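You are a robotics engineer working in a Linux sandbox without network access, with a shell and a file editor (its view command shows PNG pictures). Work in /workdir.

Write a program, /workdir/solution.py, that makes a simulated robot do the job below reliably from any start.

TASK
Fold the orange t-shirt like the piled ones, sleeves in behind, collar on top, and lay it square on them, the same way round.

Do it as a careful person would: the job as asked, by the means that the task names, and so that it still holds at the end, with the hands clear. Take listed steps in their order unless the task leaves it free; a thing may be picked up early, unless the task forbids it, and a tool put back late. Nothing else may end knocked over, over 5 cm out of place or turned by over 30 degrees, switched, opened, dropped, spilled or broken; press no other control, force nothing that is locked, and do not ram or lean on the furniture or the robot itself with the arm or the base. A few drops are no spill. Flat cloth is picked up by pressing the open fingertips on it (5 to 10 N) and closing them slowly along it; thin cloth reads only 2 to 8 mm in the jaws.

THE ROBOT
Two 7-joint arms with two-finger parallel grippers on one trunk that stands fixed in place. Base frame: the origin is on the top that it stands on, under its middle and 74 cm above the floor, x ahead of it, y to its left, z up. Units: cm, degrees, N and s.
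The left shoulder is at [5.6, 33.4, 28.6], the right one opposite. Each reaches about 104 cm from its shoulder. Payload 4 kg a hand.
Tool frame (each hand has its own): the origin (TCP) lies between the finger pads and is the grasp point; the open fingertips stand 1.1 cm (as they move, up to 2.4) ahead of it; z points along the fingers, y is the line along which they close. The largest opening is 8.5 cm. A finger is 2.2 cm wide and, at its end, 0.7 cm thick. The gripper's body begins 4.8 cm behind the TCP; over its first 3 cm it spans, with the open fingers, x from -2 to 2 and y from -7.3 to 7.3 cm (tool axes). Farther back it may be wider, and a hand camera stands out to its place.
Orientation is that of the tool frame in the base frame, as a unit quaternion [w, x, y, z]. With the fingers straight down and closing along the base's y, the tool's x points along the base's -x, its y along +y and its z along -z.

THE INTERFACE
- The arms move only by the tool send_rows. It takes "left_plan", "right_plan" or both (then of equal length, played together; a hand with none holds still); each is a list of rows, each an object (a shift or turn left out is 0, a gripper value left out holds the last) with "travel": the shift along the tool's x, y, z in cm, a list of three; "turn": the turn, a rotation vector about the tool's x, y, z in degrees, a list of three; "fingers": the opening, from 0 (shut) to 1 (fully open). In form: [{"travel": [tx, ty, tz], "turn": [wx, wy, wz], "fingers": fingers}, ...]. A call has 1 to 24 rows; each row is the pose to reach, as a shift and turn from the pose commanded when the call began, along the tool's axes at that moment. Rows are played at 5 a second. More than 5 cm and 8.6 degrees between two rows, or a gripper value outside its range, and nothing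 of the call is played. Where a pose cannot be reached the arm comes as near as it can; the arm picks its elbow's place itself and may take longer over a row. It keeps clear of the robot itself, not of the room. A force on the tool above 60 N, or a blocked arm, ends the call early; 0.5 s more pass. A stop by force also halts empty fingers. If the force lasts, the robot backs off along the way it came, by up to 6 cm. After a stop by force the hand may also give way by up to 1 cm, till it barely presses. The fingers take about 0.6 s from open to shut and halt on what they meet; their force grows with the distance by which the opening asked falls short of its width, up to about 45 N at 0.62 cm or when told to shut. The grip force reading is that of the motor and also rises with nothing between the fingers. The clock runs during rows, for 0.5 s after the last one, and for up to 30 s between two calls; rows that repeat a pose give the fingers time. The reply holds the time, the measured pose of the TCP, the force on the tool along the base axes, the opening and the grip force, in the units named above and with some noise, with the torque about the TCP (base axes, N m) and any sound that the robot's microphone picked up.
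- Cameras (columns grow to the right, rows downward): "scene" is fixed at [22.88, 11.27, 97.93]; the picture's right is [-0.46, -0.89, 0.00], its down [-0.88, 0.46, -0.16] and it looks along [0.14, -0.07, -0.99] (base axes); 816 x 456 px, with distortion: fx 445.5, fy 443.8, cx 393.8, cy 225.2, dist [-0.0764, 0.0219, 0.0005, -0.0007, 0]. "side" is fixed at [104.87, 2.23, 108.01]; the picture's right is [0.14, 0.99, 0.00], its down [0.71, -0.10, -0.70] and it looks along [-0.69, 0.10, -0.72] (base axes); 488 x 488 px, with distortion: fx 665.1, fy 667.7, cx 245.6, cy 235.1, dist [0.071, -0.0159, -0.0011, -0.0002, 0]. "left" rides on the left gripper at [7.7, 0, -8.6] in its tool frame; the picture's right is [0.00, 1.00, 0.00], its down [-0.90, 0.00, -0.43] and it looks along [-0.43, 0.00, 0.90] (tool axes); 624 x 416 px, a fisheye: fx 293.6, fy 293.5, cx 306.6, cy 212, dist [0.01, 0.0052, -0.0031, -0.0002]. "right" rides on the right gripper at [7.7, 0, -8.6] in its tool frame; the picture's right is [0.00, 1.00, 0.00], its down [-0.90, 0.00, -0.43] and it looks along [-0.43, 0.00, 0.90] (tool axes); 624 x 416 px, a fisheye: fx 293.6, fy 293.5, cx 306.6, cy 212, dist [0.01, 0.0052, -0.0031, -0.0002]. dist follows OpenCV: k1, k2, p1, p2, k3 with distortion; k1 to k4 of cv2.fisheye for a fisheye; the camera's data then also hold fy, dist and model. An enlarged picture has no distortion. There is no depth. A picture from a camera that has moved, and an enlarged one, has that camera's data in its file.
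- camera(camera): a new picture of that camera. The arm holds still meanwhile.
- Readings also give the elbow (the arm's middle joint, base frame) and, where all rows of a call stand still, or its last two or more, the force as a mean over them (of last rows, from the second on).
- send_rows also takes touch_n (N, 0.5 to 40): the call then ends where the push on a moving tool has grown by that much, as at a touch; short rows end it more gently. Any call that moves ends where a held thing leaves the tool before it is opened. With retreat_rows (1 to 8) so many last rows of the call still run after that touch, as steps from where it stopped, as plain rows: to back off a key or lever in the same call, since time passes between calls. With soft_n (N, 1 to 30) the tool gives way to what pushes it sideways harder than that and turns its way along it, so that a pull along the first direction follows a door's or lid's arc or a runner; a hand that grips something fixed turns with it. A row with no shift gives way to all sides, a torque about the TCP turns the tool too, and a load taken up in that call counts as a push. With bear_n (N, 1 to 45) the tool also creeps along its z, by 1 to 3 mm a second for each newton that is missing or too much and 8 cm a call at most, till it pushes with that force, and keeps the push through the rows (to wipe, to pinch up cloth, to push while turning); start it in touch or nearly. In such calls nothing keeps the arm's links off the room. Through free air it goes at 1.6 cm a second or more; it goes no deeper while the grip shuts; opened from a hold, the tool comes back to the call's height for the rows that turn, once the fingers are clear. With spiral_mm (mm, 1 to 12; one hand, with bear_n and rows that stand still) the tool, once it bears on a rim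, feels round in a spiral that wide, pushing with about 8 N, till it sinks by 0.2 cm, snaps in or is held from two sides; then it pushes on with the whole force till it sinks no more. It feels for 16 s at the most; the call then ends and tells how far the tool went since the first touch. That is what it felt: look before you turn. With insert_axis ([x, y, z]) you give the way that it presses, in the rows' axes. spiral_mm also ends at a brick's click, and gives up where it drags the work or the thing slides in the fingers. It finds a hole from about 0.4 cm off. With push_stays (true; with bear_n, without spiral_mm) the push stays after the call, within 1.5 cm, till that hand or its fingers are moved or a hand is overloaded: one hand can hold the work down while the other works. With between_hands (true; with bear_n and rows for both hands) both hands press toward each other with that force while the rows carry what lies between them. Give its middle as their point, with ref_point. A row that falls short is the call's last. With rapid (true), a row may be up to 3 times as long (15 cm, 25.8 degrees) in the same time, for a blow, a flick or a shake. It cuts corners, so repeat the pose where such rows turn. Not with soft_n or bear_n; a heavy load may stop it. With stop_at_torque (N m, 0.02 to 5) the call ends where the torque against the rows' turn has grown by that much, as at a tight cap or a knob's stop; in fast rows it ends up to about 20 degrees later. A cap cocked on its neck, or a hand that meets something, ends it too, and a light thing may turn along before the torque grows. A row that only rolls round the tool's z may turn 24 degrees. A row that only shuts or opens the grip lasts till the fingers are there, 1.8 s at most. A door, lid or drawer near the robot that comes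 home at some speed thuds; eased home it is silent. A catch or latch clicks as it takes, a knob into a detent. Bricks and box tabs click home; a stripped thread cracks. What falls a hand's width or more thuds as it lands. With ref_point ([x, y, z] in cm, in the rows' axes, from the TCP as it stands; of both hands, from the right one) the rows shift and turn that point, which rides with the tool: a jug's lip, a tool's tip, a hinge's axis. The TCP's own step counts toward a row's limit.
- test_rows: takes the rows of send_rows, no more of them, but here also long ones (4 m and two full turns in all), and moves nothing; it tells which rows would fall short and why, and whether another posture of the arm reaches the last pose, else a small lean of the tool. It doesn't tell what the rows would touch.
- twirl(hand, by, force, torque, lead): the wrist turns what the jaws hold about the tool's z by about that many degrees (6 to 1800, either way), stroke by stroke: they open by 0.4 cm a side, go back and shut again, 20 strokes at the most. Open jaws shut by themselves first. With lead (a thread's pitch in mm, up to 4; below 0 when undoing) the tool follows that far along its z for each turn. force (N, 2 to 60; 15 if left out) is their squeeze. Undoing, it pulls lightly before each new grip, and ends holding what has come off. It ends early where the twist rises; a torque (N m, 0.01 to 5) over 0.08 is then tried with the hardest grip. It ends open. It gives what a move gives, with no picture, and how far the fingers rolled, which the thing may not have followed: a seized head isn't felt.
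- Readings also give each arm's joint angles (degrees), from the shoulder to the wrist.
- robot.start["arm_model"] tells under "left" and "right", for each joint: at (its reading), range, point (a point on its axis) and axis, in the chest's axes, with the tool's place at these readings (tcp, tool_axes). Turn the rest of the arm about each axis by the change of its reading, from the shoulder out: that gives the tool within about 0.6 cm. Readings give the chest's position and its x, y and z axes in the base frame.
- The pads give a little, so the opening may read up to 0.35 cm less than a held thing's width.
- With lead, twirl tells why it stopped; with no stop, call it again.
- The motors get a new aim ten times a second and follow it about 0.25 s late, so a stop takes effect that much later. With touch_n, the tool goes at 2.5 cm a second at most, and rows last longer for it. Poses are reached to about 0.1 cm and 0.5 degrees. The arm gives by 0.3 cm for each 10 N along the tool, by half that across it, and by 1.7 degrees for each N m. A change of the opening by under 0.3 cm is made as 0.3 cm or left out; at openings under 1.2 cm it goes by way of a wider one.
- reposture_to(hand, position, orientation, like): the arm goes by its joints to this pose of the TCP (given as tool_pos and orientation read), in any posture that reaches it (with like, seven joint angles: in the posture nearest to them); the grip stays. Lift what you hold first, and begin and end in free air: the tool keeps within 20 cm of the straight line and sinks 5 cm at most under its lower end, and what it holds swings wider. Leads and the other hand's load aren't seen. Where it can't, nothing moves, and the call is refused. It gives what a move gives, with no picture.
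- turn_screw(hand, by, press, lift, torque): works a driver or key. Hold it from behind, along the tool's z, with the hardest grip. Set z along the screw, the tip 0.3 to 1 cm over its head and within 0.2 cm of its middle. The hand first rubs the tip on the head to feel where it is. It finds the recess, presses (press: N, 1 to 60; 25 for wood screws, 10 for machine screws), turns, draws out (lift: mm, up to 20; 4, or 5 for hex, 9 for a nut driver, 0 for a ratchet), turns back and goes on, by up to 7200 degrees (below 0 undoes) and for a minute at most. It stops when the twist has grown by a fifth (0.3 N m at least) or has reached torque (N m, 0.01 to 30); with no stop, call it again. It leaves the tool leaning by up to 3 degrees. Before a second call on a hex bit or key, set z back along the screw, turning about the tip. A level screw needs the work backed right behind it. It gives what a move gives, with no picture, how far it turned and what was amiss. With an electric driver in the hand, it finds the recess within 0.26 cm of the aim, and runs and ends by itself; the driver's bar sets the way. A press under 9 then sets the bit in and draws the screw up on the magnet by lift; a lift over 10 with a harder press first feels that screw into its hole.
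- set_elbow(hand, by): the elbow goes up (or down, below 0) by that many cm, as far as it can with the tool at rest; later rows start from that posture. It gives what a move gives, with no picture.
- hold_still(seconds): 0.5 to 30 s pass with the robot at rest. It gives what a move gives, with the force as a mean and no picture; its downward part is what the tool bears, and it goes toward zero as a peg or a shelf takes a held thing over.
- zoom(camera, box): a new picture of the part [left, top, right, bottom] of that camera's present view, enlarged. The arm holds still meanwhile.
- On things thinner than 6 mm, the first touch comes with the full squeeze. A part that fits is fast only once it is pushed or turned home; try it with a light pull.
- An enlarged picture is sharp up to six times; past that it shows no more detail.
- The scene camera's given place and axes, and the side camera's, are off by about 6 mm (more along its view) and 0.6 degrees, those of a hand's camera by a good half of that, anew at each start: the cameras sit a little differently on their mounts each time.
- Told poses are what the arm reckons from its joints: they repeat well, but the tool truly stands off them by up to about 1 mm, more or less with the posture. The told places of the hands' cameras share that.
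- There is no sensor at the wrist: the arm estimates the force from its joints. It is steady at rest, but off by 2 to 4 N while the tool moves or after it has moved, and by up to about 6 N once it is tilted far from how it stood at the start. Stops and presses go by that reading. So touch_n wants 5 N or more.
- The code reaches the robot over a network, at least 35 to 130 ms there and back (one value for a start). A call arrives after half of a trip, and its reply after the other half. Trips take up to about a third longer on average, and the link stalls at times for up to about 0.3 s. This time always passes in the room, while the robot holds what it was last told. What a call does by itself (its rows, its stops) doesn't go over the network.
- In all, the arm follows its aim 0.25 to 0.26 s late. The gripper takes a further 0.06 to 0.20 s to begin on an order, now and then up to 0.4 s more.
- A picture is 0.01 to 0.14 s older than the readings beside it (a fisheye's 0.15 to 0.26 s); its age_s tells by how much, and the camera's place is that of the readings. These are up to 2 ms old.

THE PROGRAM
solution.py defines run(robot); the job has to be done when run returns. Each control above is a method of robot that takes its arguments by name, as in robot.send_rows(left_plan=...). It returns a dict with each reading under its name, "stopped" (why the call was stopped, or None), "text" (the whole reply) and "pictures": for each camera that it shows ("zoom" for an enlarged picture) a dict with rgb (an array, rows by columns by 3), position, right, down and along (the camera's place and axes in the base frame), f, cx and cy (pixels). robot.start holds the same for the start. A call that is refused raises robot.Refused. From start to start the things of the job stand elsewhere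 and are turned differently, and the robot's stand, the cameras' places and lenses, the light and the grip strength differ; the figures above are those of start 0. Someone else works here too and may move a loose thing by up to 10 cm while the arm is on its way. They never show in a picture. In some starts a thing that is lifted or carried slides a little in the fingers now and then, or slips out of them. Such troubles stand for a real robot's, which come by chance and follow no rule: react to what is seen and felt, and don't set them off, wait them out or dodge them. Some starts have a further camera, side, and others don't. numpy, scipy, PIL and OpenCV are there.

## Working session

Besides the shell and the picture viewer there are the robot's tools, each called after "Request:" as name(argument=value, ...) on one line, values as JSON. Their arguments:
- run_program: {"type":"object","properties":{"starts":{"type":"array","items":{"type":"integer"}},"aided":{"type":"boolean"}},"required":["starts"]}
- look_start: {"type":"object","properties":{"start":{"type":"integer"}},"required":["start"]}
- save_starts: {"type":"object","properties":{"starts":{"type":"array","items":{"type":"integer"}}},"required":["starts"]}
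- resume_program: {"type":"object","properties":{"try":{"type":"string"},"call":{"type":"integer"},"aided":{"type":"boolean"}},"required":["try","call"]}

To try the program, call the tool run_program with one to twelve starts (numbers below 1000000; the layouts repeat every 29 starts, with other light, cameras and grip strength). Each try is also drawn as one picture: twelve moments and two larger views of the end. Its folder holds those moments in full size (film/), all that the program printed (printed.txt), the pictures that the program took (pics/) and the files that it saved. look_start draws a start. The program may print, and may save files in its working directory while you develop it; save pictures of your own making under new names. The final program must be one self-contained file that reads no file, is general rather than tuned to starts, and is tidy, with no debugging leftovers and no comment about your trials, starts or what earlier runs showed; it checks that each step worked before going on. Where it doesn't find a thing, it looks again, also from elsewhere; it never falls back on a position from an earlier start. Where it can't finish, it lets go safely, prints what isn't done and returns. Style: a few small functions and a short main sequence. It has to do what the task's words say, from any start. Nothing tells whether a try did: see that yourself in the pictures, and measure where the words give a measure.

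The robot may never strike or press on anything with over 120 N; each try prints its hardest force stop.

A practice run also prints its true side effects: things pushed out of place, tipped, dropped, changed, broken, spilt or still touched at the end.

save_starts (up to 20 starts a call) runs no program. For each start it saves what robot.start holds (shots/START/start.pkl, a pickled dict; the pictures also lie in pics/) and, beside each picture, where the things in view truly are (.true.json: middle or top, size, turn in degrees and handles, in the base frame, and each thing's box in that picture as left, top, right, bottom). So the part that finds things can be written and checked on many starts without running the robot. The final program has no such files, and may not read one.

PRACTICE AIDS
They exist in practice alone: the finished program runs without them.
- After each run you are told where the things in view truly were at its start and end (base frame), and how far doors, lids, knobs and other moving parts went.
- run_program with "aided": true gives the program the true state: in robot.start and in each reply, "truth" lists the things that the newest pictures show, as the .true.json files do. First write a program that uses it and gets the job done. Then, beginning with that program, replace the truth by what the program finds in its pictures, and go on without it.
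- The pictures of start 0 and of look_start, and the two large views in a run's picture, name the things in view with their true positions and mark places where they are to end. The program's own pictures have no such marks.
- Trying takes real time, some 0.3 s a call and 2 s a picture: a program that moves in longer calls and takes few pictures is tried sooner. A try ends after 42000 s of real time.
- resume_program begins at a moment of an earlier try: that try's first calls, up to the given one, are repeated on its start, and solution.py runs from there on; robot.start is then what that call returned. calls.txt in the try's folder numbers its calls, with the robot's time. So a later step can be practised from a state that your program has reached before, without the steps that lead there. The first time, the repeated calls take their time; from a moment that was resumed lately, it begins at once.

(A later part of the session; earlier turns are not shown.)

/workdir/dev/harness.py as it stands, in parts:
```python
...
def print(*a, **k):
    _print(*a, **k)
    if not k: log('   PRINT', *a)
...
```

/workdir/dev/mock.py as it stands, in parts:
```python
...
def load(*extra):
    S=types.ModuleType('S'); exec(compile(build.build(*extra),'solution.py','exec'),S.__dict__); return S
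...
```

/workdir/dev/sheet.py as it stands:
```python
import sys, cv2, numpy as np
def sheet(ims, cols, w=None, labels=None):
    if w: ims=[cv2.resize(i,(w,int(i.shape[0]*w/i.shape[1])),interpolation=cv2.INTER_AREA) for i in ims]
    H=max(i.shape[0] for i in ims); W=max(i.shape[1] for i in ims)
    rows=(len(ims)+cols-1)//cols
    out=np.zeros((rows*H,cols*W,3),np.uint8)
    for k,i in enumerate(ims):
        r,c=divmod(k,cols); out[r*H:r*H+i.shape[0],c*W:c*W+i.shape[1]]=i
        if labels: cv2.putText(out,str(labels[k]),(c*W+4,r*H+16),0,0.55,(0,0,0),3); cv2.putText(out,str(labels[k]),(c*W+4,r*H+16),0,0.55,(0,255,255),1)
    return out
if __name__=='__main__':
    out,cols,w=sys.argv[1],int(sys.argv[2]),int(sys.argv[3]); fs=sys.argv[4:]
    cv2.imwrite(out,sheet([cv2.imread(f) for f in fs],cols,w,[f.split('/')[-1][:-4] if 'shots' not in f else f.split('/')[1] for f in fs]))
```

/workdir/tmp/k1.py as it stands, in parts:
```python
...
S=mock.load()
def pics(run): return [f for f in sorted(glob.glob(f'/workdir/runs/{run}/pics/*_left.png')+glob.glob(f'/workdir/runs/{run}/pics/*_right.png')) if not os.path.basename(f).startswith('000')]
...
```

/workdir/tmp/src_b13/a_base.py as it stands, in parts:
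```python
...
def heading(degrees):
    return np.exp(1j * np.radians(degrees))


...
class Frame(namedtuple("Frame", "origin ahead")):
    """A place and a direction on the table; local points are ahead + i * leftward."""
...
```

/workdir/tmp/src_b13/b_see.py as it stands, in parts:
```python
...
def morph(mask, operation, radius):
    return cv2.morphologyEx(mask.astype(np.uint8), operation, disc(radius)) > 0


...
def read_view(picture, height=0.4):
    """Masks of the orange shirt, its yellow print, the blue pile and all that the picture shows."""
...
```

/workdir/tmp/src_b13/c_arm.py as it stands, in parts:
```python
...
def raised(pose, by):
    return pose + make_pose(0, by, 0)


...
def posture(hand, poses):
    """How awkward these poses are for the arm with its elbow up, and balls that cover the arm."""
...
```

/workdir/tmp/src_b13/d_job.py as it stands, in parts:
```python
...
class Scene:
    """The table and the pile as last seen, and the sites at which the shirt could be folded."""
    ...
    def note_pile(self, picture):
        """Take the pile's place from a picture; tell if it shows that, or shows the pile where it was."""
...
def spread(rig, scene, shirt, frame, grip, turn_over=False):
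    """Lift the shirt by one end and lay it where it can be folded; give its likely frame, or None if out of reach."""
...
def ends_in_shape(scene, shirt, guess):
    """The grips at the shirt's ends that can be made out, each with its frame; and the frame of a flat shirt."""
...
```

View /workdir/tmp/a.png

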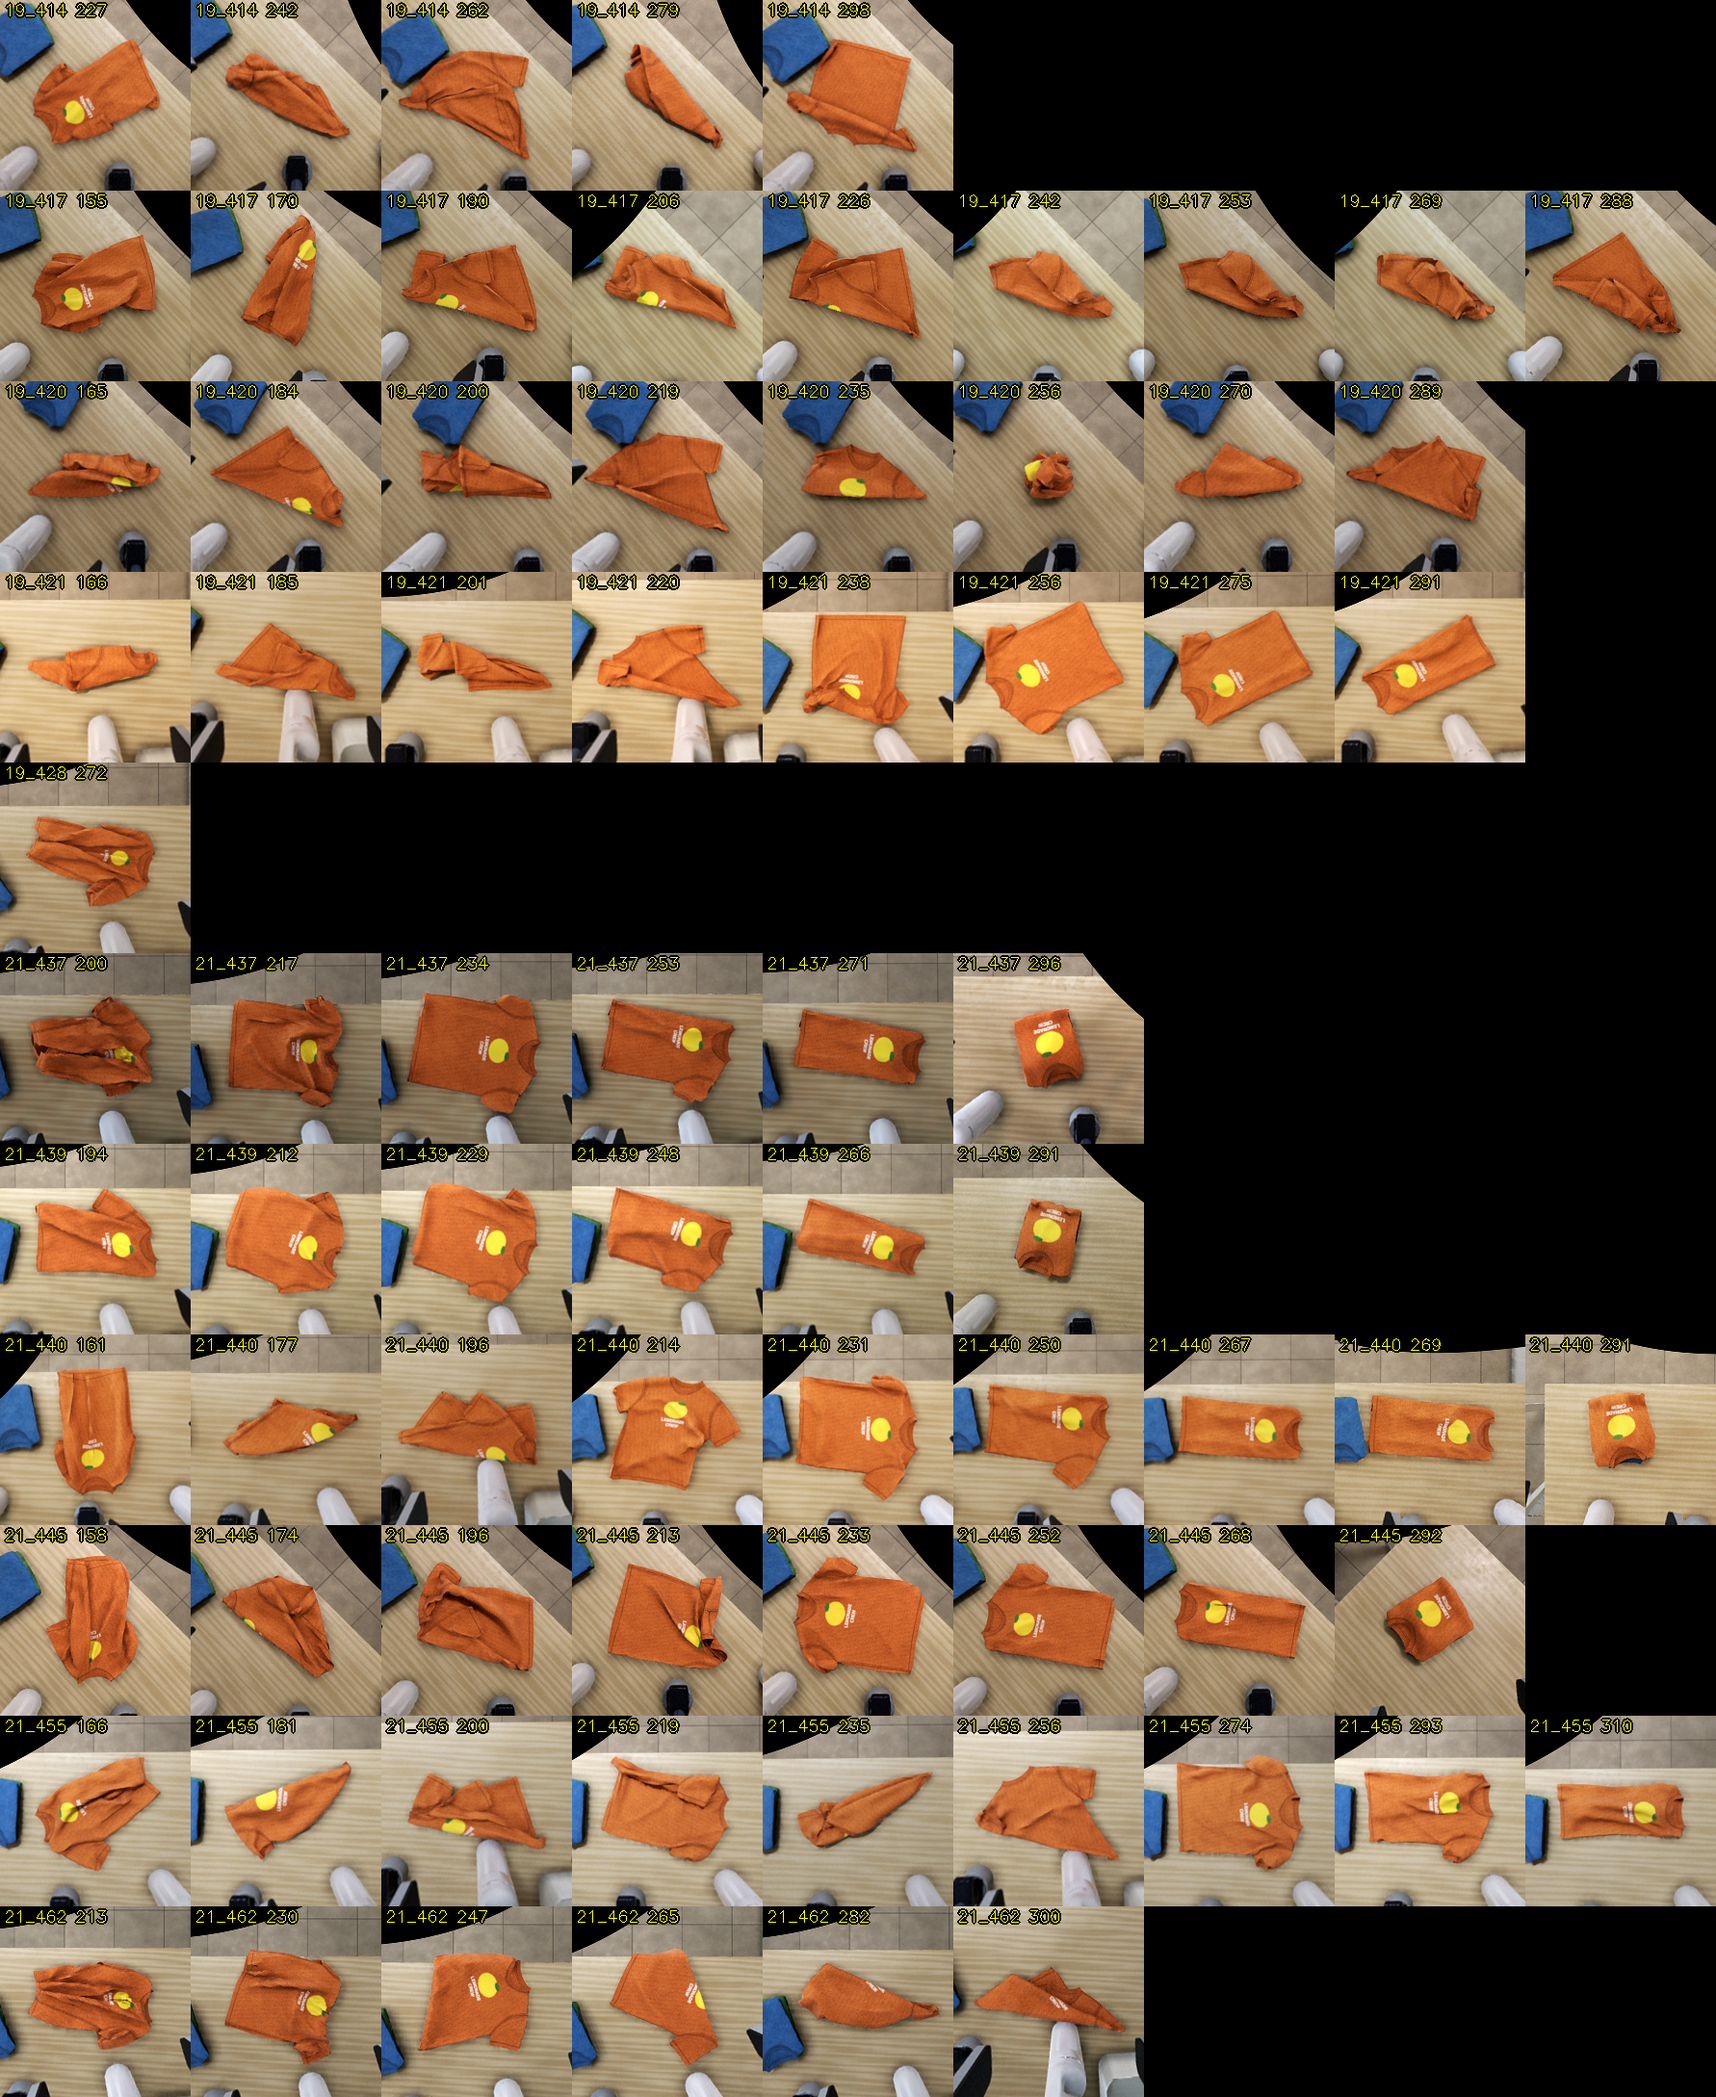

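```bash
cd /workdir && sed -n 66,92p runs/025_start603/calls.txt | tr '\n' ';'; echo; grep -n camera runs/025_start595/calls.txt | sed -n 28,40p | tr '\n' ';'; echo; sed -n 115,135p runs/025_start595/calls.txt | tr '\n' ';'; echo; grep -E 'pile_up|WAIST' runs/024_start566/log.txt | cut -c1-260 | head -24; cat dev/mock.py
```

```text
66 168.1 s send_rows;67 169.8 s send_rows;68 171.6 s send_rows;69 173.7 s send_rows;70 176.2 s send_rows;71 179.1 s send_rows;72 181.5 s send_rows;73 185.3 s send_rows;74 185.4 s camera;75 189.9 s send_rows;76 190.0 s camera;77 194.6 s send_rows;78 194.7 s camera;79 194.8 s camera;80 196.3 s send_rows;81 198.5 s send_rows;82 200.3 s send_rows;83 201.9 s send_rows;84 206.6 s send_rows;85 210.0 s send_rows;86 212.0 s send_rows;87 217.4 s send_rows;88 219.7 s reposture_to;89 219.8 s camera;90 226.9 s send_rows;91 227.0 s camera;92 227.2 s camera;
112:112 294.1 s camera;113:113 294.3 s camera;122:122 314.6 s camera;124:124 318.7 s camera;126:126 336.0 s camera;127:127 336.2 s camera;138:138 369.7 s camera;140:140 377.2 s camera;141:141 377.4 s camera;150:150 402.5 s camera;152:152 407.9 s camera;160:160 429.1 s camera;162:162 434.4 s camera;
115 297.5 s send_rows;116 299.3 s send_rows;117 301.4 s send_rows;118 304.0 s send_rows;119 307.0 s send_rows;120 309.8 s send_rows;121 314.5 s send_rows;122 314.6 s camera;123 318.6 s send_rows;124 318.7 s camera;125 335.9 s send_rows;126 336.0 s camera;127 336.2 s camera;128 337.5 s send_rows;129 339.6 s send_rows;130 341.6 s send_rows;131 343.4 s send_rows;132 348.0 s send_rows;133 353.0 s send_rows;134 356.4 s send_rows;135 359.6 s send_rows;
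   WAIST {}
113 t224.1 w4433 pile_up/look_for_pile/look_at left TRUTH own [[41.1,-39.5,0.2],[46.1,-32.5,0.1],[15.5,-16.7,0.5],[19.1,-12.4,0.1]] neck [11.5,-9,0.2] open 0.54 top 2.6
115 t228.6 w4445 pile_up/pinch/hover_over left TRUTH own [[41.1,-39.5,0.2],[46.1,-32.5,0.1],[15.5,-16.7,0.5],[19.1,-12.4,0.1]] neck [11.5,-9,0.2] open 0.54 top 2.6
116 t228.6 w4446 pile_up/pinch/hover_over right TRUTH own [[41.1,-39.5,0.2],[46.1,-32.5,0.1],[15.5,-16.7,0.5],[19.1,-12.4,0.1]] neck [11.5,-9,0.2] open 0.54 top 2.6
117 t230.2 w4455 pile_up/pinch/press_and_close  | l [31.2,-19,2.7,52,-24.7,-31.4] F[-1,-0,-0] w6.04 ff0 q[34,54,-13,90,-46,43,-58] | r [24.5,-27.7,2.3,52.3,-12.3,-15.4] F[-1,-0,1] w6.04 ff0 q[16,33,-16,135,27,35,-5]
118 t232.2 w4488 pile_up/pinch/press_and_close  | l [31.3,-19.1,0.7,51.8,-24.8,-31.7] F[-1,-0,2] w6.04 ff1 q[34,57,-14,90,-47,41,-55] !! stopped in row 1 (left hand): TOUCH li 
119 t234.1 w4530 pile_up/pinch/press_and_close  | r [24.5,-27.6,0.3,52.1,-12.1,-15.4] F[0,-1,4] w6.04 ff1 q[19,37,-14,136,30,31,-8] !! stopped in row 1 (right hand): TOUCH l 
120 t235.7 w4573 pile_up/pinch/press_and_close  | l [31.5,-19.1,1.1,51.6,-24.9,-32.2] F[-1,-3,6] w0.72 ff14 q[34,57,-14,90,-47,41,-55] | r [24.6,-27.6,0.7,52.2,-12.1,-15.7] F[0,-0,17] w0.8 ff12 q[19,36,-14,135,30,32,-7]
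121 t240.1 w4686 pile_up/hang/carry  | l [21,23.2,29,60.1,-25.8,-44.6] F[-1,-2,-2] w0.72 ff14 q[-21,9,4,121,-27,95,-26] | r [16.1,14.6,28.5,59.2,-4.3,-7.2] F[1,-1,-0] w0.68 ff27 q[56,37,-42,63,20,95,-34]
122 t240.1 w4691 pile_up/pile_up/hang scene TRUTH own [[17.9,13.6,10.7],[21.6,20.1,10.4],[18.7,15.9,15],[21.4,17.2,14.7]] neck [17.8,20.2,8.4] open 0.11 top 31.0
123 t240.1 w4695 pile_up/pile_up/hang side TRUTH own [[17.6,13.8,10.6],[21.4,20.3,10.4],[18.4,16.1,15],[21.1,17.4,14.6]] neck [17.2,20.4,8.5] open 0.12 top 31.0
124 t243.8 w4802 pile_up/pile_up/carry  | l [39.9,12.4,6.5,59.6,7.2,-57.9] F[-2,1,-0] w0.68 ff13 q[-33,55,-26,131,-79,38,36] | r [34.9,3.5,6.6,60.2,-37.8,6.1] F[1,-1,2] w0.68 ff26 q[12,66,-48,71,12,79,9]
125 t243.8 w4808 fold_and_pile/pile_up/pile_up scene TRUTH own [[22.1,10.2,4.6],[26.9,18.1,4.5],[24.7,12.2,6.3],[27.1,13.7,5]] neck [21.8,18.5,4.3] open 0.28 top 8.6
126 t243.8 w4812 fold_and_pile/pile_up/pile_up side TRUTH own [[22.1,10.2,4.6],[26.9,18.1,4.6],[24.7,12.1,6.3],[27.1,13.7,5]] neck [21.8,18.5,4.3] open 0.28 top 8.6
127 t246.7 w4852 pile_up/let_go/glide  | l [42.1,11,18.5,59.4,7.4,-58] F[-2,0,-3] w3.5 ff0 q[-31,34,-27,127,-67,49,6] | r [37.1,2.2,18.5,60.1,-32.9,15] F[0,-1,2] w3.5 ff0 q[3,54,-55,74,7,81,10]
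128 t246.7 w4854 do_job/fold_and_pile/pile_up scene TRUTH own [[22.1,10.3,4.6],[27,18.4,4.7],[24.9,12.3,6.4],[27.2,13.7,4.9]] neck [22.5,18.7,4.3] open 0.3 top 8.1
129 t246.7 w4855 do_job/fold_and_pile/pile_up side TRUTH own [[22.1,10.3,4.6],[27,18.4,4.7],[24.9,12.3,6.4],[27.2,13.7,4.9]] neck [22.5,18.7,4.3] open 0.3 top 8.1
130 t246.7 w4856 do_job/fold_and_pile/pile_up scene TRUTH own [[22.1,10.3,4.6],[27,18.4,4.7],[24.9,12.3,6.4],[27.2,13.7,4.9]] neck [22.5,18.7,4.3] open 0.3 top 8.1
   WAIST {}
280 t551.4 w8306 pile_up/look_for_pile/look_at left TRUTH own [[31.7,-48.5,0.3],[43.2,-38.3,0.5],[26,-9.7,1.1],[28.6,-18.8,0.1]] neck [22,-8.6,0.8] open 0.46 top 3.7
282 t555.6 w8320 pile_up/pinch/hover_over left TRUTH own [[31.7,-48.5,0.3],[43.2,-38.3,0.5],[26,-9.7,1.1],[28.6,-18.8,0.1]] neck [22,-8.6,0.8] open 0.46 top 3.7
283 t555.6 w8322 pile_up/pinch/hover_over right TRUTH own [[31.7,-48.5,0.3],[43.2,-38.3,0.5],[26,-9.7,1.1],[28.6,-18.8,0.1]] neck [22,-8.6,0.8] open 0.46 top 3.7
284 t557.9 w8346 pile_up/pinch/press_and_close  | l [38.9,-24.8,2.5,18.3,-28.3,-9.3] F[-1,-2,-0] w6.04 ff0 q[43,78,-21,25,-7,89,-68] | r [28.4,-28.2,2.2,18.1,-9.5,-2.8] F[1,-0,0] w6.08 ff0 q[7,29,-8,136,10,26,-5]
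285 t560.0 w8385 pile_up/pinch/press_and_close  | l [39,-24.8,0.4,18.1,-28.3,-10.1] F[0,-1,2] w6.04 ff1 q[43,79,-21,27,-7,86,-66] !! stopped in row 1 (left hand): TOUCH li 
"""Runs the built program on the local cloth world."""
import os; os.environ['OMP_NUM_THREADS']='1'; os.environ['OPENBLAS_NUM_THREADS']='1'
import sys,pickle,json,time,types,numpy as np,cv2
sys.path.insert(0,'/workdir/dev'); cv2.setNumThreads(1)
from scipy.spatial.transform import Rotation as Rot
from multiprocessing import Pool
import cam,build,bench
from bench import Bench,P,CL,HANDS,xy,heading
from sheet import sheet
from ik import Arm
STAND={**{i:'A' for i in (0,1,3,7,8,10,11,13,14,16,17,19,24,28)},**{i:'B' for i in (2,4,5,6,15,18,20,21,22,23,25,26,27)},9:'C',12:'C'}
def load(*extra):
    S=types.ModuleType('S'); exec(compile(build.build(*extra),'solution.py','exec'),S.__dict__); return S
def heap(k,seed):
    f='/workdir/tmp/heap_%s_%d.pkl'%(''.join(c for c in str(k) if c.isalnum()),seed)
    if not os.path.exists(f):
        b=Bench(**k); b.posts=[]; b.c.flat(0,1,True); rng=np.random.default_rng(seed); g=-15+20.5j
        b.pinch({'left':P(g,0,rng.uniform(-40,40))}); y=b.p['left'][3]; j=lambda:complex(*rng.normal(size=2))*4
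        b.go({'left':P(np.array([g-8j,-15,-15+j(),-15+j(),-15+j(),-15,-15+16j]),[30,58,45,33,22,14,1.5],y+np.array([0,1,2,3,3,3,3])*rng.uniform(-40,40))})
        b.go({'left':b.p['left']+P(0,np.array([0,10]),0)},3); b.wait(1); pickle.dump(b.c.x.copy(),open(f,'wb'))
    return pickle.load(open(f,'rb'))
def rect(S,top):
    ring=S.outline(top); ring=ring[(ring.real>S.MAP.real.min()+1)&(np.abs(ring.imag)<88)&(ring.real<98)]; best=None
    for a in heading(np.arange(-45,45,.5)):
        q=xy(S.MAP[::2,::2][top[::2,::2]]/a); lo,hi=q.min(0),q.max(0); r=xy(ring/a); e=np.minimum(np.abs(r-lo),np.abs(r-hi)).min(1).mean()
        if best is None or e<best[0]: best=e,complex(*(lo+hi)/2)*a,a,*(hi-lo)/2
    return best[1:]
class Out(BaseException): pass
class Mock:
    class Refused(Exception): pass
    def __init__(s,S,i,k,layers,begin):
        s.S=S; s.start=pickle.load(open(f'/workdir/shots/{i%29}/start.pkl','rb')); s.st={a:v for a,v in s.start.items() if a!='pictures'}
        tr=json.load(open(f'/workdir/shots/{i%29}/pics/000_scene.true.json'))['things']; b=[t for t in tr if 'blue' in t['name']][0]
        s.top,s.foreign=pickle.load(open('/workdir/tmp/tables.pkl','rb'))[STAND[i%29]]; S.find_table=lambda p:(s.top,s.foreign); S.from_above=s.above
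        s.w=w=Bench(layers=layers,**k); w.pile=(complex(*b['centre'][:2]),heading(b['yaw']+90)); s.pile=S.Frame(*w.pile); w.top=rect(S,s.top); w.wall=73 if STAND[i%29]=='C' else None
        s.stand=STAND[i%29]; s.wa=np.degrees(np.angle(w.top[1]))%90+90
        o=tr[0]; ctr=complex(*o['centre'][:2]); tip=complex(*o['own_corners'][3][:2]); c=w.c
        c.x[:]=heap(k,i%4); z=c.x[:,0]+1j*c.x[:,1]; z-=z.mean(); s1=complex(*w.at(-15+22j)[:2])-complex(*c.x[:,:2].mean(0)); c.x[:,:2]=xy((z-s1)*S.unit(tip-ctr)/S.unit(s1)+tip+2*S.unit(tip-ctr))
        if begin=='flat':
            sc=S.Scene([]); sc.place_pile(S.Box(s.pile,22,18)); T=sc.folding[0]; j=sc.folding[1].argmin(); c.flat(T.origin[j,0],T.ahead[j,0],True)
        c.x[:,2]+=4.2*np.array([w.ground(p)>0 for p in c.x]); w.wait(1)
        s.arm={h:Arm(m) for h,m in s.start['arm_model'].items()}; s.q={h:np.radians(s.st[h+'_joint angles']) for h in HANDS}
        s.film=[]; s.worst={}; s.cpu=0; s.notes=[]; s.n=0; s.clock=time.process_time()
    def R(s,h): return Rot.from_quat(np.roll(s.st[h+'_orientation'],-1))
    def begin(s):
        d=time.process_time()-s.clock; s.cpu+=d; s.w.wait(min(d,2)); s.st['stopped']=None; s.n+=1
        if s.w.t>s.TMAX: raise Out()
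    def end(s,**k):
        for h,H in s.w.h.items():
            s.st[h+'_tool_pos']=list(H.goal[:,3]); s.st[h+'_orientation']=list(np.roll(Rot.from_matrix(H.goal[:,:3]).as_quat(),1)); s.st[h+'_grip_width']=min(.05+.3*H.layers,1) if H.grab else H.w
        for h in HANDS: s.st[h+'_joint angles']=list(np.degrees(s.q[h]))
        s.st['time_s']=s.w.t; s.clock=time.process_time(); return dict(s.st,text='',**k)
    def reposture_to(s,hand,position,orientation,like=None):
        s.begin(); s.w.h[hand].set(np.array(position),Rot.from_quat(np.roll(orientation,-1))); s.w.t+=4; q=np.radians(like); R=Rot.from_quat(np.roll(orientation,-1)).as_matrix()
        if s.n>3: s.notes.append('~%s%s%d'%(hand[0],s.where()[-3][:4],np.degrees(s.q[hand][2])))
        q=min((q+np.eye(7)[6]*a for a in np.arange(-2.8,2.9,.4)),key=lambda q:np.linalg.norm(s.arm[hand].fk(q)[1]-R))
        for _ in range(40): q=s.arm[hand].step(q,np.array(position),R,bias=lambda q,a:-.3*np.eye(7)[2]*q[2])
        s.q[hand]=q; return s.end()
    def hold_still(s,seconds): s.begin(); s.w.wait(seconds); return s.end()
    def audit(s,goal):
        S=s.S; B={}; st=dict(s.st)
        for h,(p,R,_) in goal.items(): st[h+'_tool_pos']=p; st[h+'_orientation']=np.roll(R.as_quat(),1)
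        for h in S.HANDS:
            r=S.Rig.__new__(S.Rig); r.state=st; r.yaw={h:S.bearing(complex(*(st[h+'_tool_pos']-r.tool(h)[1].apply([0,0,31]))[:2])-S.BASE[h])}; Q=r.pose(h); k,B[h]=S.posture(h,Q); s.note('strain',k[0],(h,Q.round()))
            if s.w.wall: s.note('wall',B[h][0,:10,0].max()+3,h)
        s.note('clash',-S.gaps(B['left'],B['right'])[0,0],'')
    def audit2(s):
        B={}
        for h in HANDS:
            p,R,_,J=s.arm[h].fk(s.q[h]); hb=s.S.HAND_BALLS; L=np.array([a+t*(J[3]-a) for a in (J[5],J[1]) for t in (.25,.5,.75,1)])
            B[h]=np.r_[np.c_[p+2.4*R[:,2]+hb[:,:3]@R.T,hb[:,3]],np.c_[L,np.full(8,5.2)]][None]
            z=B[h][0,:,0]+1j*B[h][0,:,1]
            if s.stand=='A': s.note('back',((z-(6+33j))/heading(s.wa)).real.max()+5.2,h[0])
            s.note('post',-s.S.gaps(B[h][:,:13],s.S.FIXED_BALLS[None])[0,0],h[0])
        s.note('meet',-s.S.gaps(B['left'],B['right'])[0,0],'')
    def where(s):
        f=sys._getframe(1); st=[]
        while f:
            if f.f_code.co_filename=='solution.py' and f.f_code.co_name not in ('call','move','run','lay_flat','picture'): st.append(f.f_code.co_name[:6])
            f=f.f_back
        return st[::-1]
    def note(s,k,v,what):
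        if v<={'strain':8,'wall':70,'clash':-1,'elbow':80,'limit':-.5,'back':19,'meet':-1.5,'post':0}[k]: return
        k=k[0]+':'+'/'.join(s.where()[-3:])
        if v>s.worst.get(k,(-99,))[0]: s.worst[k]=(round(float(v)),s.n,what if isinstance(what,str) else what[0][0]+str(what[1].astype(int).tolist()).replace(' ',''))
    def send_rows(s,left_plan=None,right_plan=None,touch_n=None,bear_n=None,**k):
        s.begin(); plans={h:p for h,p in (('left',left_plan),('right',right_plan)) if p}; json.dumps(plans)
        if all('travel' not in r for p in plans.values() for r in p): return s.end()
        assert len({len(p) for p in plans.values()})==1 and all(len(p)<=24 for p in plans.values())
        base={h:(np.array(s.st[h+'_tool_pos']),s.R(h)) for h in plans}; last=dict(base); R_=[]
        for rows in zip(*plans.values()):
            goal={}
            for h,r in zip(plans,rows):
                p0,R0=base[h]; p=p0+R0.apply(r['travel']); R=R0*Rot.from_rotvec(r['turn'],degrees=True); a,Ra=last[h]; last[h]=p,R
                assert np.linalg.norm(p-a)<=5 and np.degrees((Ra.inv()*R).magnitude())<=8.6,(p-a,np.degrees((Ra.inv()*R).magnitude())); assert 0<=r.get('fingers',0)<=1
                goal[h]=(p,R,r['fingers']*8.5 if 'fingers' in r else None)
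            R_.append(goal); touch_n or s.audit(goal)
            for h,(p,R,_) in goal.items():
                q=s.q[h]=s.arm[h].step(s.q[h],p,R.as_matrix(),n=3); s.note('elbow',abs(np.degrees(q[2])),h[0]); m=np.degrees(np.maximum(q-s.arm[h].hi,s.arm[h].lo-q)); s.note('limit',m.max(),h[0]+str(m.argmax()+1))
            touch_n or s.audit2()
        if getattr(s.S,'SLIP',None) and s.op==s.S.SLIP[0] and s.w.h[s.S.SLIP[1]].grab and s.st[s.S.SLIP[1]+'_tool_pos'][2]>s.S.SLIP[2]: s.w.h[s.S.SLIP[1]].grab=None; s.w.h[s.S.SLIP[1]].w=0; s.S.SLIP=None; R_=R_[:1]
        had={h for h,H in s.w.h.items() if H.grab}
        if s.w.play(R_,bool(touch_n)): s.st['stopped']='touch'
        for h,H in s.w.h.items():
            if H.grab and h not in had: s.notes.append('%s@%s'%(h[0],str(np.unique(np.round(H.grab[4]/5)*5)[:3]).replace(' ','').replace('.','')))
        return s.end()
    def camera(s,camera):
        s.begin()
        if camera in ('scene','side'): return s.end(pictures={})
        R=s.R(camera); pic={k:v for k,v in s.start['pictures'][camera].items() if k!='rgb'}
        pic.update(position=np.array(s.st[camera+'_tool_pos'])+R.apply([7.7,0,-8.6]),right=R.apply([0,1,0]),down=R.apply([-.902,0,-.431]),along=R.apply([-.431,0,.902]),x=s.w.c.x.copy())
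        if pic['position'][2]>35 and (not s.film or np.abs(s.lastx-pic['x']).max()>1.5): s.shot(); s.lastx=pic['x']
        s.end(); return dict(pictures={camera:pic},text='',stopped=None)
    def shot(s):
        pic=dict(position=np.array([30,0,3000.]),x=s.w.c.x); im=s.above(pic,0,False)[...,::-1]
        o=(s.w.c.x.max(0)+s.w.c.x.min(0))/2; r,c=int(np.clip((o[0]+20)*4,140,340)),int(np.clip((o[1]+90)*4,140,580))
        s.film.append((im[r-140:r+140,c-140:c+140][::-1,::-1].copy(),'%d %s'%(s.n,s.op+('x%d'%s.w.c.crossings())*bool(s.w.c.crossings()))))
    op=''
    def above(s,pic,height,clip=True):
        S=s.S; im=np.where(s.top[...,None],np.uint8([190,165,120]),np.uint8([150,135,115])); C=pic['position']; c=s.w.c
        def px(Q): q=C+(Q-C)*((C[2]-height)/np.maximum(C[2]-Q[...,2:],1)); return (q[...,1::-1]-[-90,-20])*4
        shape=s.pile.world(np.array([-11.2-9.2j,-11.2+9.2j,9.5+9.2j,11.2+5.3j,9.3+2j,9.3-2j,11.2-5.3j,9.5-9.2j])); cv2.fillPoly(im,[np.rint(4*px(np.c_[xy(shape),np.full(8,3.)])).astype(np.int32)],(50,100,170),shift=2)
        x=pic['x']; m,uv,n,front,pos=c.draw(np.c_[px(x),x[:,2]],480,720,x); col=c.colours(uv,n,front,pos); ok=(pos[:,2]>-1)|~s.top[m]; col=np.where(ok[:,None],col,im[m]); im[m]=col
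        Z=np.zeros(m.shape,np.float32); Z[m]=pos[:,2]; ao=np.clip(cv2.dilate(Z,np.ones((3,3)))-Z,0,1.2)*m; im=im*(1-.4*ao/1.2)[...,None]
        if clip:
            p=cam.project(pic,np.dstack([S.MAP.real,S.MAP.imag,np.full(S.MAP.shape,height)])[::2,::2]); ok=(p[...,0]>0)&(p[...,0]<624)&(p[...,1]>0)&(p[...,1]<416)&~((p[...,1]>290)&(np.abs(p[...,0]-307)<190))
            im=im*ok.repeat(2,0).repeat(2,1)[...,None]
        return im.astype(np.uint8)
    def score(s):
        b=s.w; uv,n,front,pos=b.heights(); q=(pos[:,0]+1j*pos[:,1]-b.pile[0])/b.pile[1]
        e=np.array([q.real.max()-11.45,-q.real.min()-11.45,q.imag.max()-9.45,-q.imag.min()-9.45]); top=front&(uv.real>-27)&(np.abs(uv.imag)<12)
        if top.sum()<10: return 'BAD none'
        lo,hi=np.percentile(q.imag[top],[1,99]); st=max(lo-q.imag.min(),q.imag.max()-hi); neck=(complex(*b.at(-1.7)[:2])-b.pile[0])/b.pile[1]
        ok=np.abs(e).max()<2.5 and abs(np.ptp(q.real)-22.9)<2.5 and abs(np.ptp(q.imag)-18.9)<2.5 and st<1.6 and abs(neck.imag)<2.5 and top.mean()>.85
        return '%s z%.1f L%.1f W%.1f s%.1f e%s top%.2f'%('GOOD' if ok else 'BAD',pos[:,2].max()-4.2,np.ptp(q.real),np.ptp(q.imag),st,str(e.round(1).tolist()).replace(' ',''),top.mean())
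def trial(i,kw):
    kw=dict(kw); V=kw.pop('V',0); k=CL[kw.pop('cloth',i%len(CL))]; layers=kw.pop('layers','all'); begin=kw.pop('begin',''); Mock.TMAX=kw.pop('TMAX',450); extra=kw.pop('extra',())
    S=load(*extra); S.__dict__.update(kw); m=Mock(S,i,k,layers,begin); t=time.time()
    S.print=lambda *a,**k:print(*a,**k) if k else m.notes.append('<'+' '.join(map(str,a))+'>')
    bc=S.broad_corner
    def bc2(scene,shirt):
        if m.n>20: return bc(scene,shirt)
        p=complex(*m.w.at(-15+22j)[:2]); return S.outermost(scene,shirt,lambda r:-np.abs(r-p))
    S.broad_corner=bc2; pinch=S.pinch; init=S.Rig.__init__
    def init2(r,robot): init(r,robot); m.rig=r
    S.Rig.__init__=init2
    def pinch2(rig,scene,ways,*a,**k):
        m.op=sys._getframe(1).f_code.co_name[:6]; m.w.layers=layers if m.op=='pile_u' else 'top'; m.w.c.p['ghost']=m.op!='pile_u'; m.notes.append('|%s %.0f/%.0f'%(m.op,m.cost,sum(S.posture(h,w)[0].sum() for h,w in ways.items()))); return pinch(rig,scene,ways,*a,**k)
    S.pinch=pinch2; ch=S.cheapest
    def ch2(r):
        r=ch(r)
        if sys._getframe(1).f_code.co_name not in ('best_pair',): m.cost=r[0]
        return r
    S.cheapest=ch2
    if kw.get('STOP'):
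        def stop(*a): m.notes.append('<FLAT>'); raise Out()
        setattr(S,kw['STOP'],stop)
    try: S.run(m)
    except Out: m.notes.append('<TMAX>')
    except Exception:
        import traceback; traceback.print_exc(limit=-4)
    m.shot(); pickle.dump(m.film,open(f'/workdir/tmp/film{i}.pkl','wb'))
    print(i,STAND[i%29],m.score(),'t%d act%d cpu%.0f wall%d'%(m.w.t,m.w.active,m.cpu,time.time()-t),' '.join(n for n in m.notes if V or '@' not in n)[:400],('\n      '+' '.join('%s=%d#%d%s'%(k,*v) for k,v in m.worst.items())) if m.worst else '',flush=True)
def show(ids,cols=10,w=150,out='/workdir/tmp/a.png'):
    ims,labs=[],[]
    for i in ids:
        F=pickle.load(open(f'/workdir/tmp/film{i}.pkl','rb'))[:-1]; F=F+[(F[0][0]*0,'')]*(-len(F)%cols)
        ims+=[f for f,_ in F]; labs+=[('%d:'%i if j==0 else '')+l.split(' ')[-1] for j,(_,l) in enumerate(F)]
    cv2.imwrite(out,sheet(ims,cols,w,labs))
if __name__=='__main__':
    os.chdir('/workdir/tmp'); kw={a.split('=')[0]:eval(a.split('=',1)[1]) for a in sys.argv[1:] if '=' in a}; ids=[int(a) for a in sys.argv[1:] if '=' not in a]; cols=kw.pop('cols',10)
    with Pool(2,maxtasksperchild=1) as p: p.starmap(trial,[(i,kw) for i in ids],1)
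    show(ids,cols,1500//cols)
```

```bash
cd /workdir && tail -75 runs/025_start597/calls.txt | tr '\n' ';'; echo; ls runs/025_start597/pics | grep png | tail -26 | tr '\n' ' '; echo; ls runs/025_start597/film; cat > tmp/p8.py <<'E'
import sys; sys.path.insert(0,'/workdir/dev'); sys.path.insert(0,'/workdir/tmp')
from k1 import *
run='025_start597'; P=pics(run); sc=S.Scene([load(f) for f in P[:2]]); print(sc.note_pile(load(P[2])), sc.pile)
for f in P[-20:]:
    p=load(f); print(os.path.basename(f),np.round(p['position']),np.round(p['along'],2))
v=S.read_view(load([f for f in P if '407_' in f][0])); ends,flat=S.ends_in_shape(sc,v.shirt,S.Frame(45+5j,S.heading(45))); print(ends,flat)
class Stop(Exception): pass
def pinch(rig,scene,ways,*a):
    for h,w in ways.items(): print(h,w[0].round(),S.posture(h,w)[0].round(1),S.posture(h,S.raised(w[0],12))[0])
    raise Stop()
S.pinch=pinch
for g,f in ends:
    try: print(S.spread(None,sc,v.shirt,f,g))
    except Stop: pass
E
python3 tmp/p8.py
```

```text
335 810.8 s send_rows;336 814.6 s send_rows;337 814.7 s camera;338 820.7 s send_rows;339 825.3 s reposture_to;340 825.4 s camera;341 825.5 s camera;342 826.9 s send_rows;343 828.7 s send_rows;344 830.5 s send_rows;345 832.1 s send_rows;346 837.5 s send_rows;347 842.4 s send_rows;348 845.6 s send_rows;349 850.5 s send_rows;350 855.6 s reposture_to;351 858.9 s reposture_to;352 859.0 s camera;353 866.0 s send_rows;354 868.0 s send_rows;355 872.2 s send_rows;356 875.1 s reposture_to;357 875.2 s camera;358 881.5 s send_rows;359 885.6 s send_rows;360 895.0 s send_rows;361 899.8 s reposture_to;362 899.9 s camera;363 905.8 s send_rows;364 908.3 s send_rows;365 912.2 s send_rows;366 914.0 s send_rows;367 917.2 s reposture_to;368 917.3 s camera;369 923.1 s send_rows;370 926.8 s send_rows;371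 933.3 s send_rows;372 933.5 s camera;373 940.0 s send_rows;374 943.5 s send_rows;375 949.4 s send_rows;376 949.6 s camera;377 952.9 s send_rows;378 954.7 s send_rows;379 966.3 s reposture_to;380 966.4 s camera;381 972.9 s send_rows;382 977.5 s send_rows;383 987.0 s send_rows;384 991.8 s reposture_to;385 991.9 s camera;386 998.1 s send_rows;387 1002.7 s send_rows;388 1011.4 s send_rows;389 1016.2 s reposture_to;390 1018.7 s reposture_to;391 1018.8 s camera;392 1025.0 s send_rows;393 1029.1 s send_rows;394 1034.9 s send_rows;395 1040.7 s reposture_to;396 1040.8 s camera;397 1046.3 s send_rows;398 1050.8 s send_rows;399 1060.2 s send_rows;400 1065.1 s reposture_to;401 1065.2 s camera;402 1070.8 s send_rows;403 1075.2 s send_rows;404 1078.8 s send_rows;405 1082.6 s send_rows;406 1088.2 s reposture_to;407 1088.3 s camera;408 1094.5 s send_rows;409 1098.6 s send_rows;
330_left.png 332_left.png 333_right.png 343_left.png 345_left.png 354_left.png 357_left.png 358_right.png 372_left.png 374_left.png 375_right.png 386_right.png 389_left.png 390_right.png 402_right.png 407_left.png 413_left.png 419_left.png 425_left.png 430_left.png 434_left.png 440_left.png 446_left.png 452_left.png 457_left.png 463_left.png 
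00_0s.png
01_50s.png
02_89s.png
03_133s.png
04_199s.png
05_276s.png
06_342s.png
07_484s.png
08_678s.png
09_837s.png
10_987s.png
11_1099s.png
True Box(frame=Frame(origin=(43.02274703979492+26.21576499938965j), ahead=np.complex128(-0.6663517267416023+0.7456375636114941j)), length=21.83956527709961, width=18.018146514892578)
357_left.png [51.  4. 23.] [ 0.35  0.24 -0.9 ]
358_right.png [28. -7. 21.] [-0.64  0.02 -0.77]
372_left.png [26. -1. 58.] [-0.13  0.23 -0.97]
374_left.png [31. -8. 26.] [-0.02 -0.01 -1.  ]
375_right.png [ 22. -18.  17.] [-0.88 -0.03 -0.47]
386_right.png [27.  1. 58.] [-0.15 -0.23 -0.96]
389_left.png [ 12. -20.  23.] [-0.41  0.12 -0.9 ]
390_right.png [ 34. -27.  20.] [-0.66  0.19 -0.72]
402_right.png [29. -0. 58.] [-0.16 -0.24 -0.96]
407_left.png [28.  0. 58.] [-0.16  0.24 -0.96]
413_left.png [29. -0. 58.] [-0.17  0.25 -0.95]
419_left.png [29. -0. 58.] [-0.16  0.25 -0.95]
425_left.png [29. -0. 58.] [-0.17  0.25 -0.95]
430_left.png [29. -0. 58.] [-0.17  0.25 -0.95]
434_left.png [29. -0. 58.] [-0.16  0.25 -0.96]
440_left.png [29. -0. 58.] [-0.17  0.25 -0.95]
446_left.png [29. -0. 58.] [-0.17  0.25 -0.95]
452_left.png [29. -0. 58.] [-0.17  0.25 -0.95]
457_left.png [29. -0. 58.] [-0.16  0.25 -0.95]
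463_left.png [29. -0. 58.] [-0.17  0.24 -0.96]
[(Grip(along=-39.2, across=13.3, inset=3), Frame(origin=np.complex128(44.89286088943793+6.598503933533507j), ahead=np.complex128(0.7217602280983623+0.6921431738704067j)))] None
left [  8. -11.   0. -44.   0.   0.] [0.  0.  0.1 3.2 6.  0.3 0.  0.  0.  0.  0. ] [0.]
right [ 21. -24.   0. -44. -25.  25.] [0.  0.  0.  0.  0.  0.  0.  0.  0.  0.  0.1] [0.]
```

```bash
cd /workdir && cat > tmp/p9.py <<'E'
import sys; sys.path.insert(0,'/workdir/dev'); sys.path.insert(0,'/workdir/tmp')
from k1 import *
run='025_start597'; P=[f for f in pics(run) if 20<int(os.path.basename(f)[:3])<60]; ims=[];labs=[]
for f in P:
    p=load(f); v=S.read_view(p); im=p['rgb'][...,::-1].copy(); top=v.image[...,::-1].copy(); top[v.shirt&~S.morph(v.shirt,cv2.MORPH_ERODE,.25)]=(255,0,0)
    top=top[100:360,220:480][::-1,::-1]; ims.append(np.hstack([cv2.resize(im,(390,260)),top])); labs.append(os.path.basename(f)+' z%.0f'%p['position'][2])
cv2.imwrite('/workdir/tmp/a.png',sheet(ims,3,None,labs))
E
python3 tmp/p9.py
```

```text
(no output)
```

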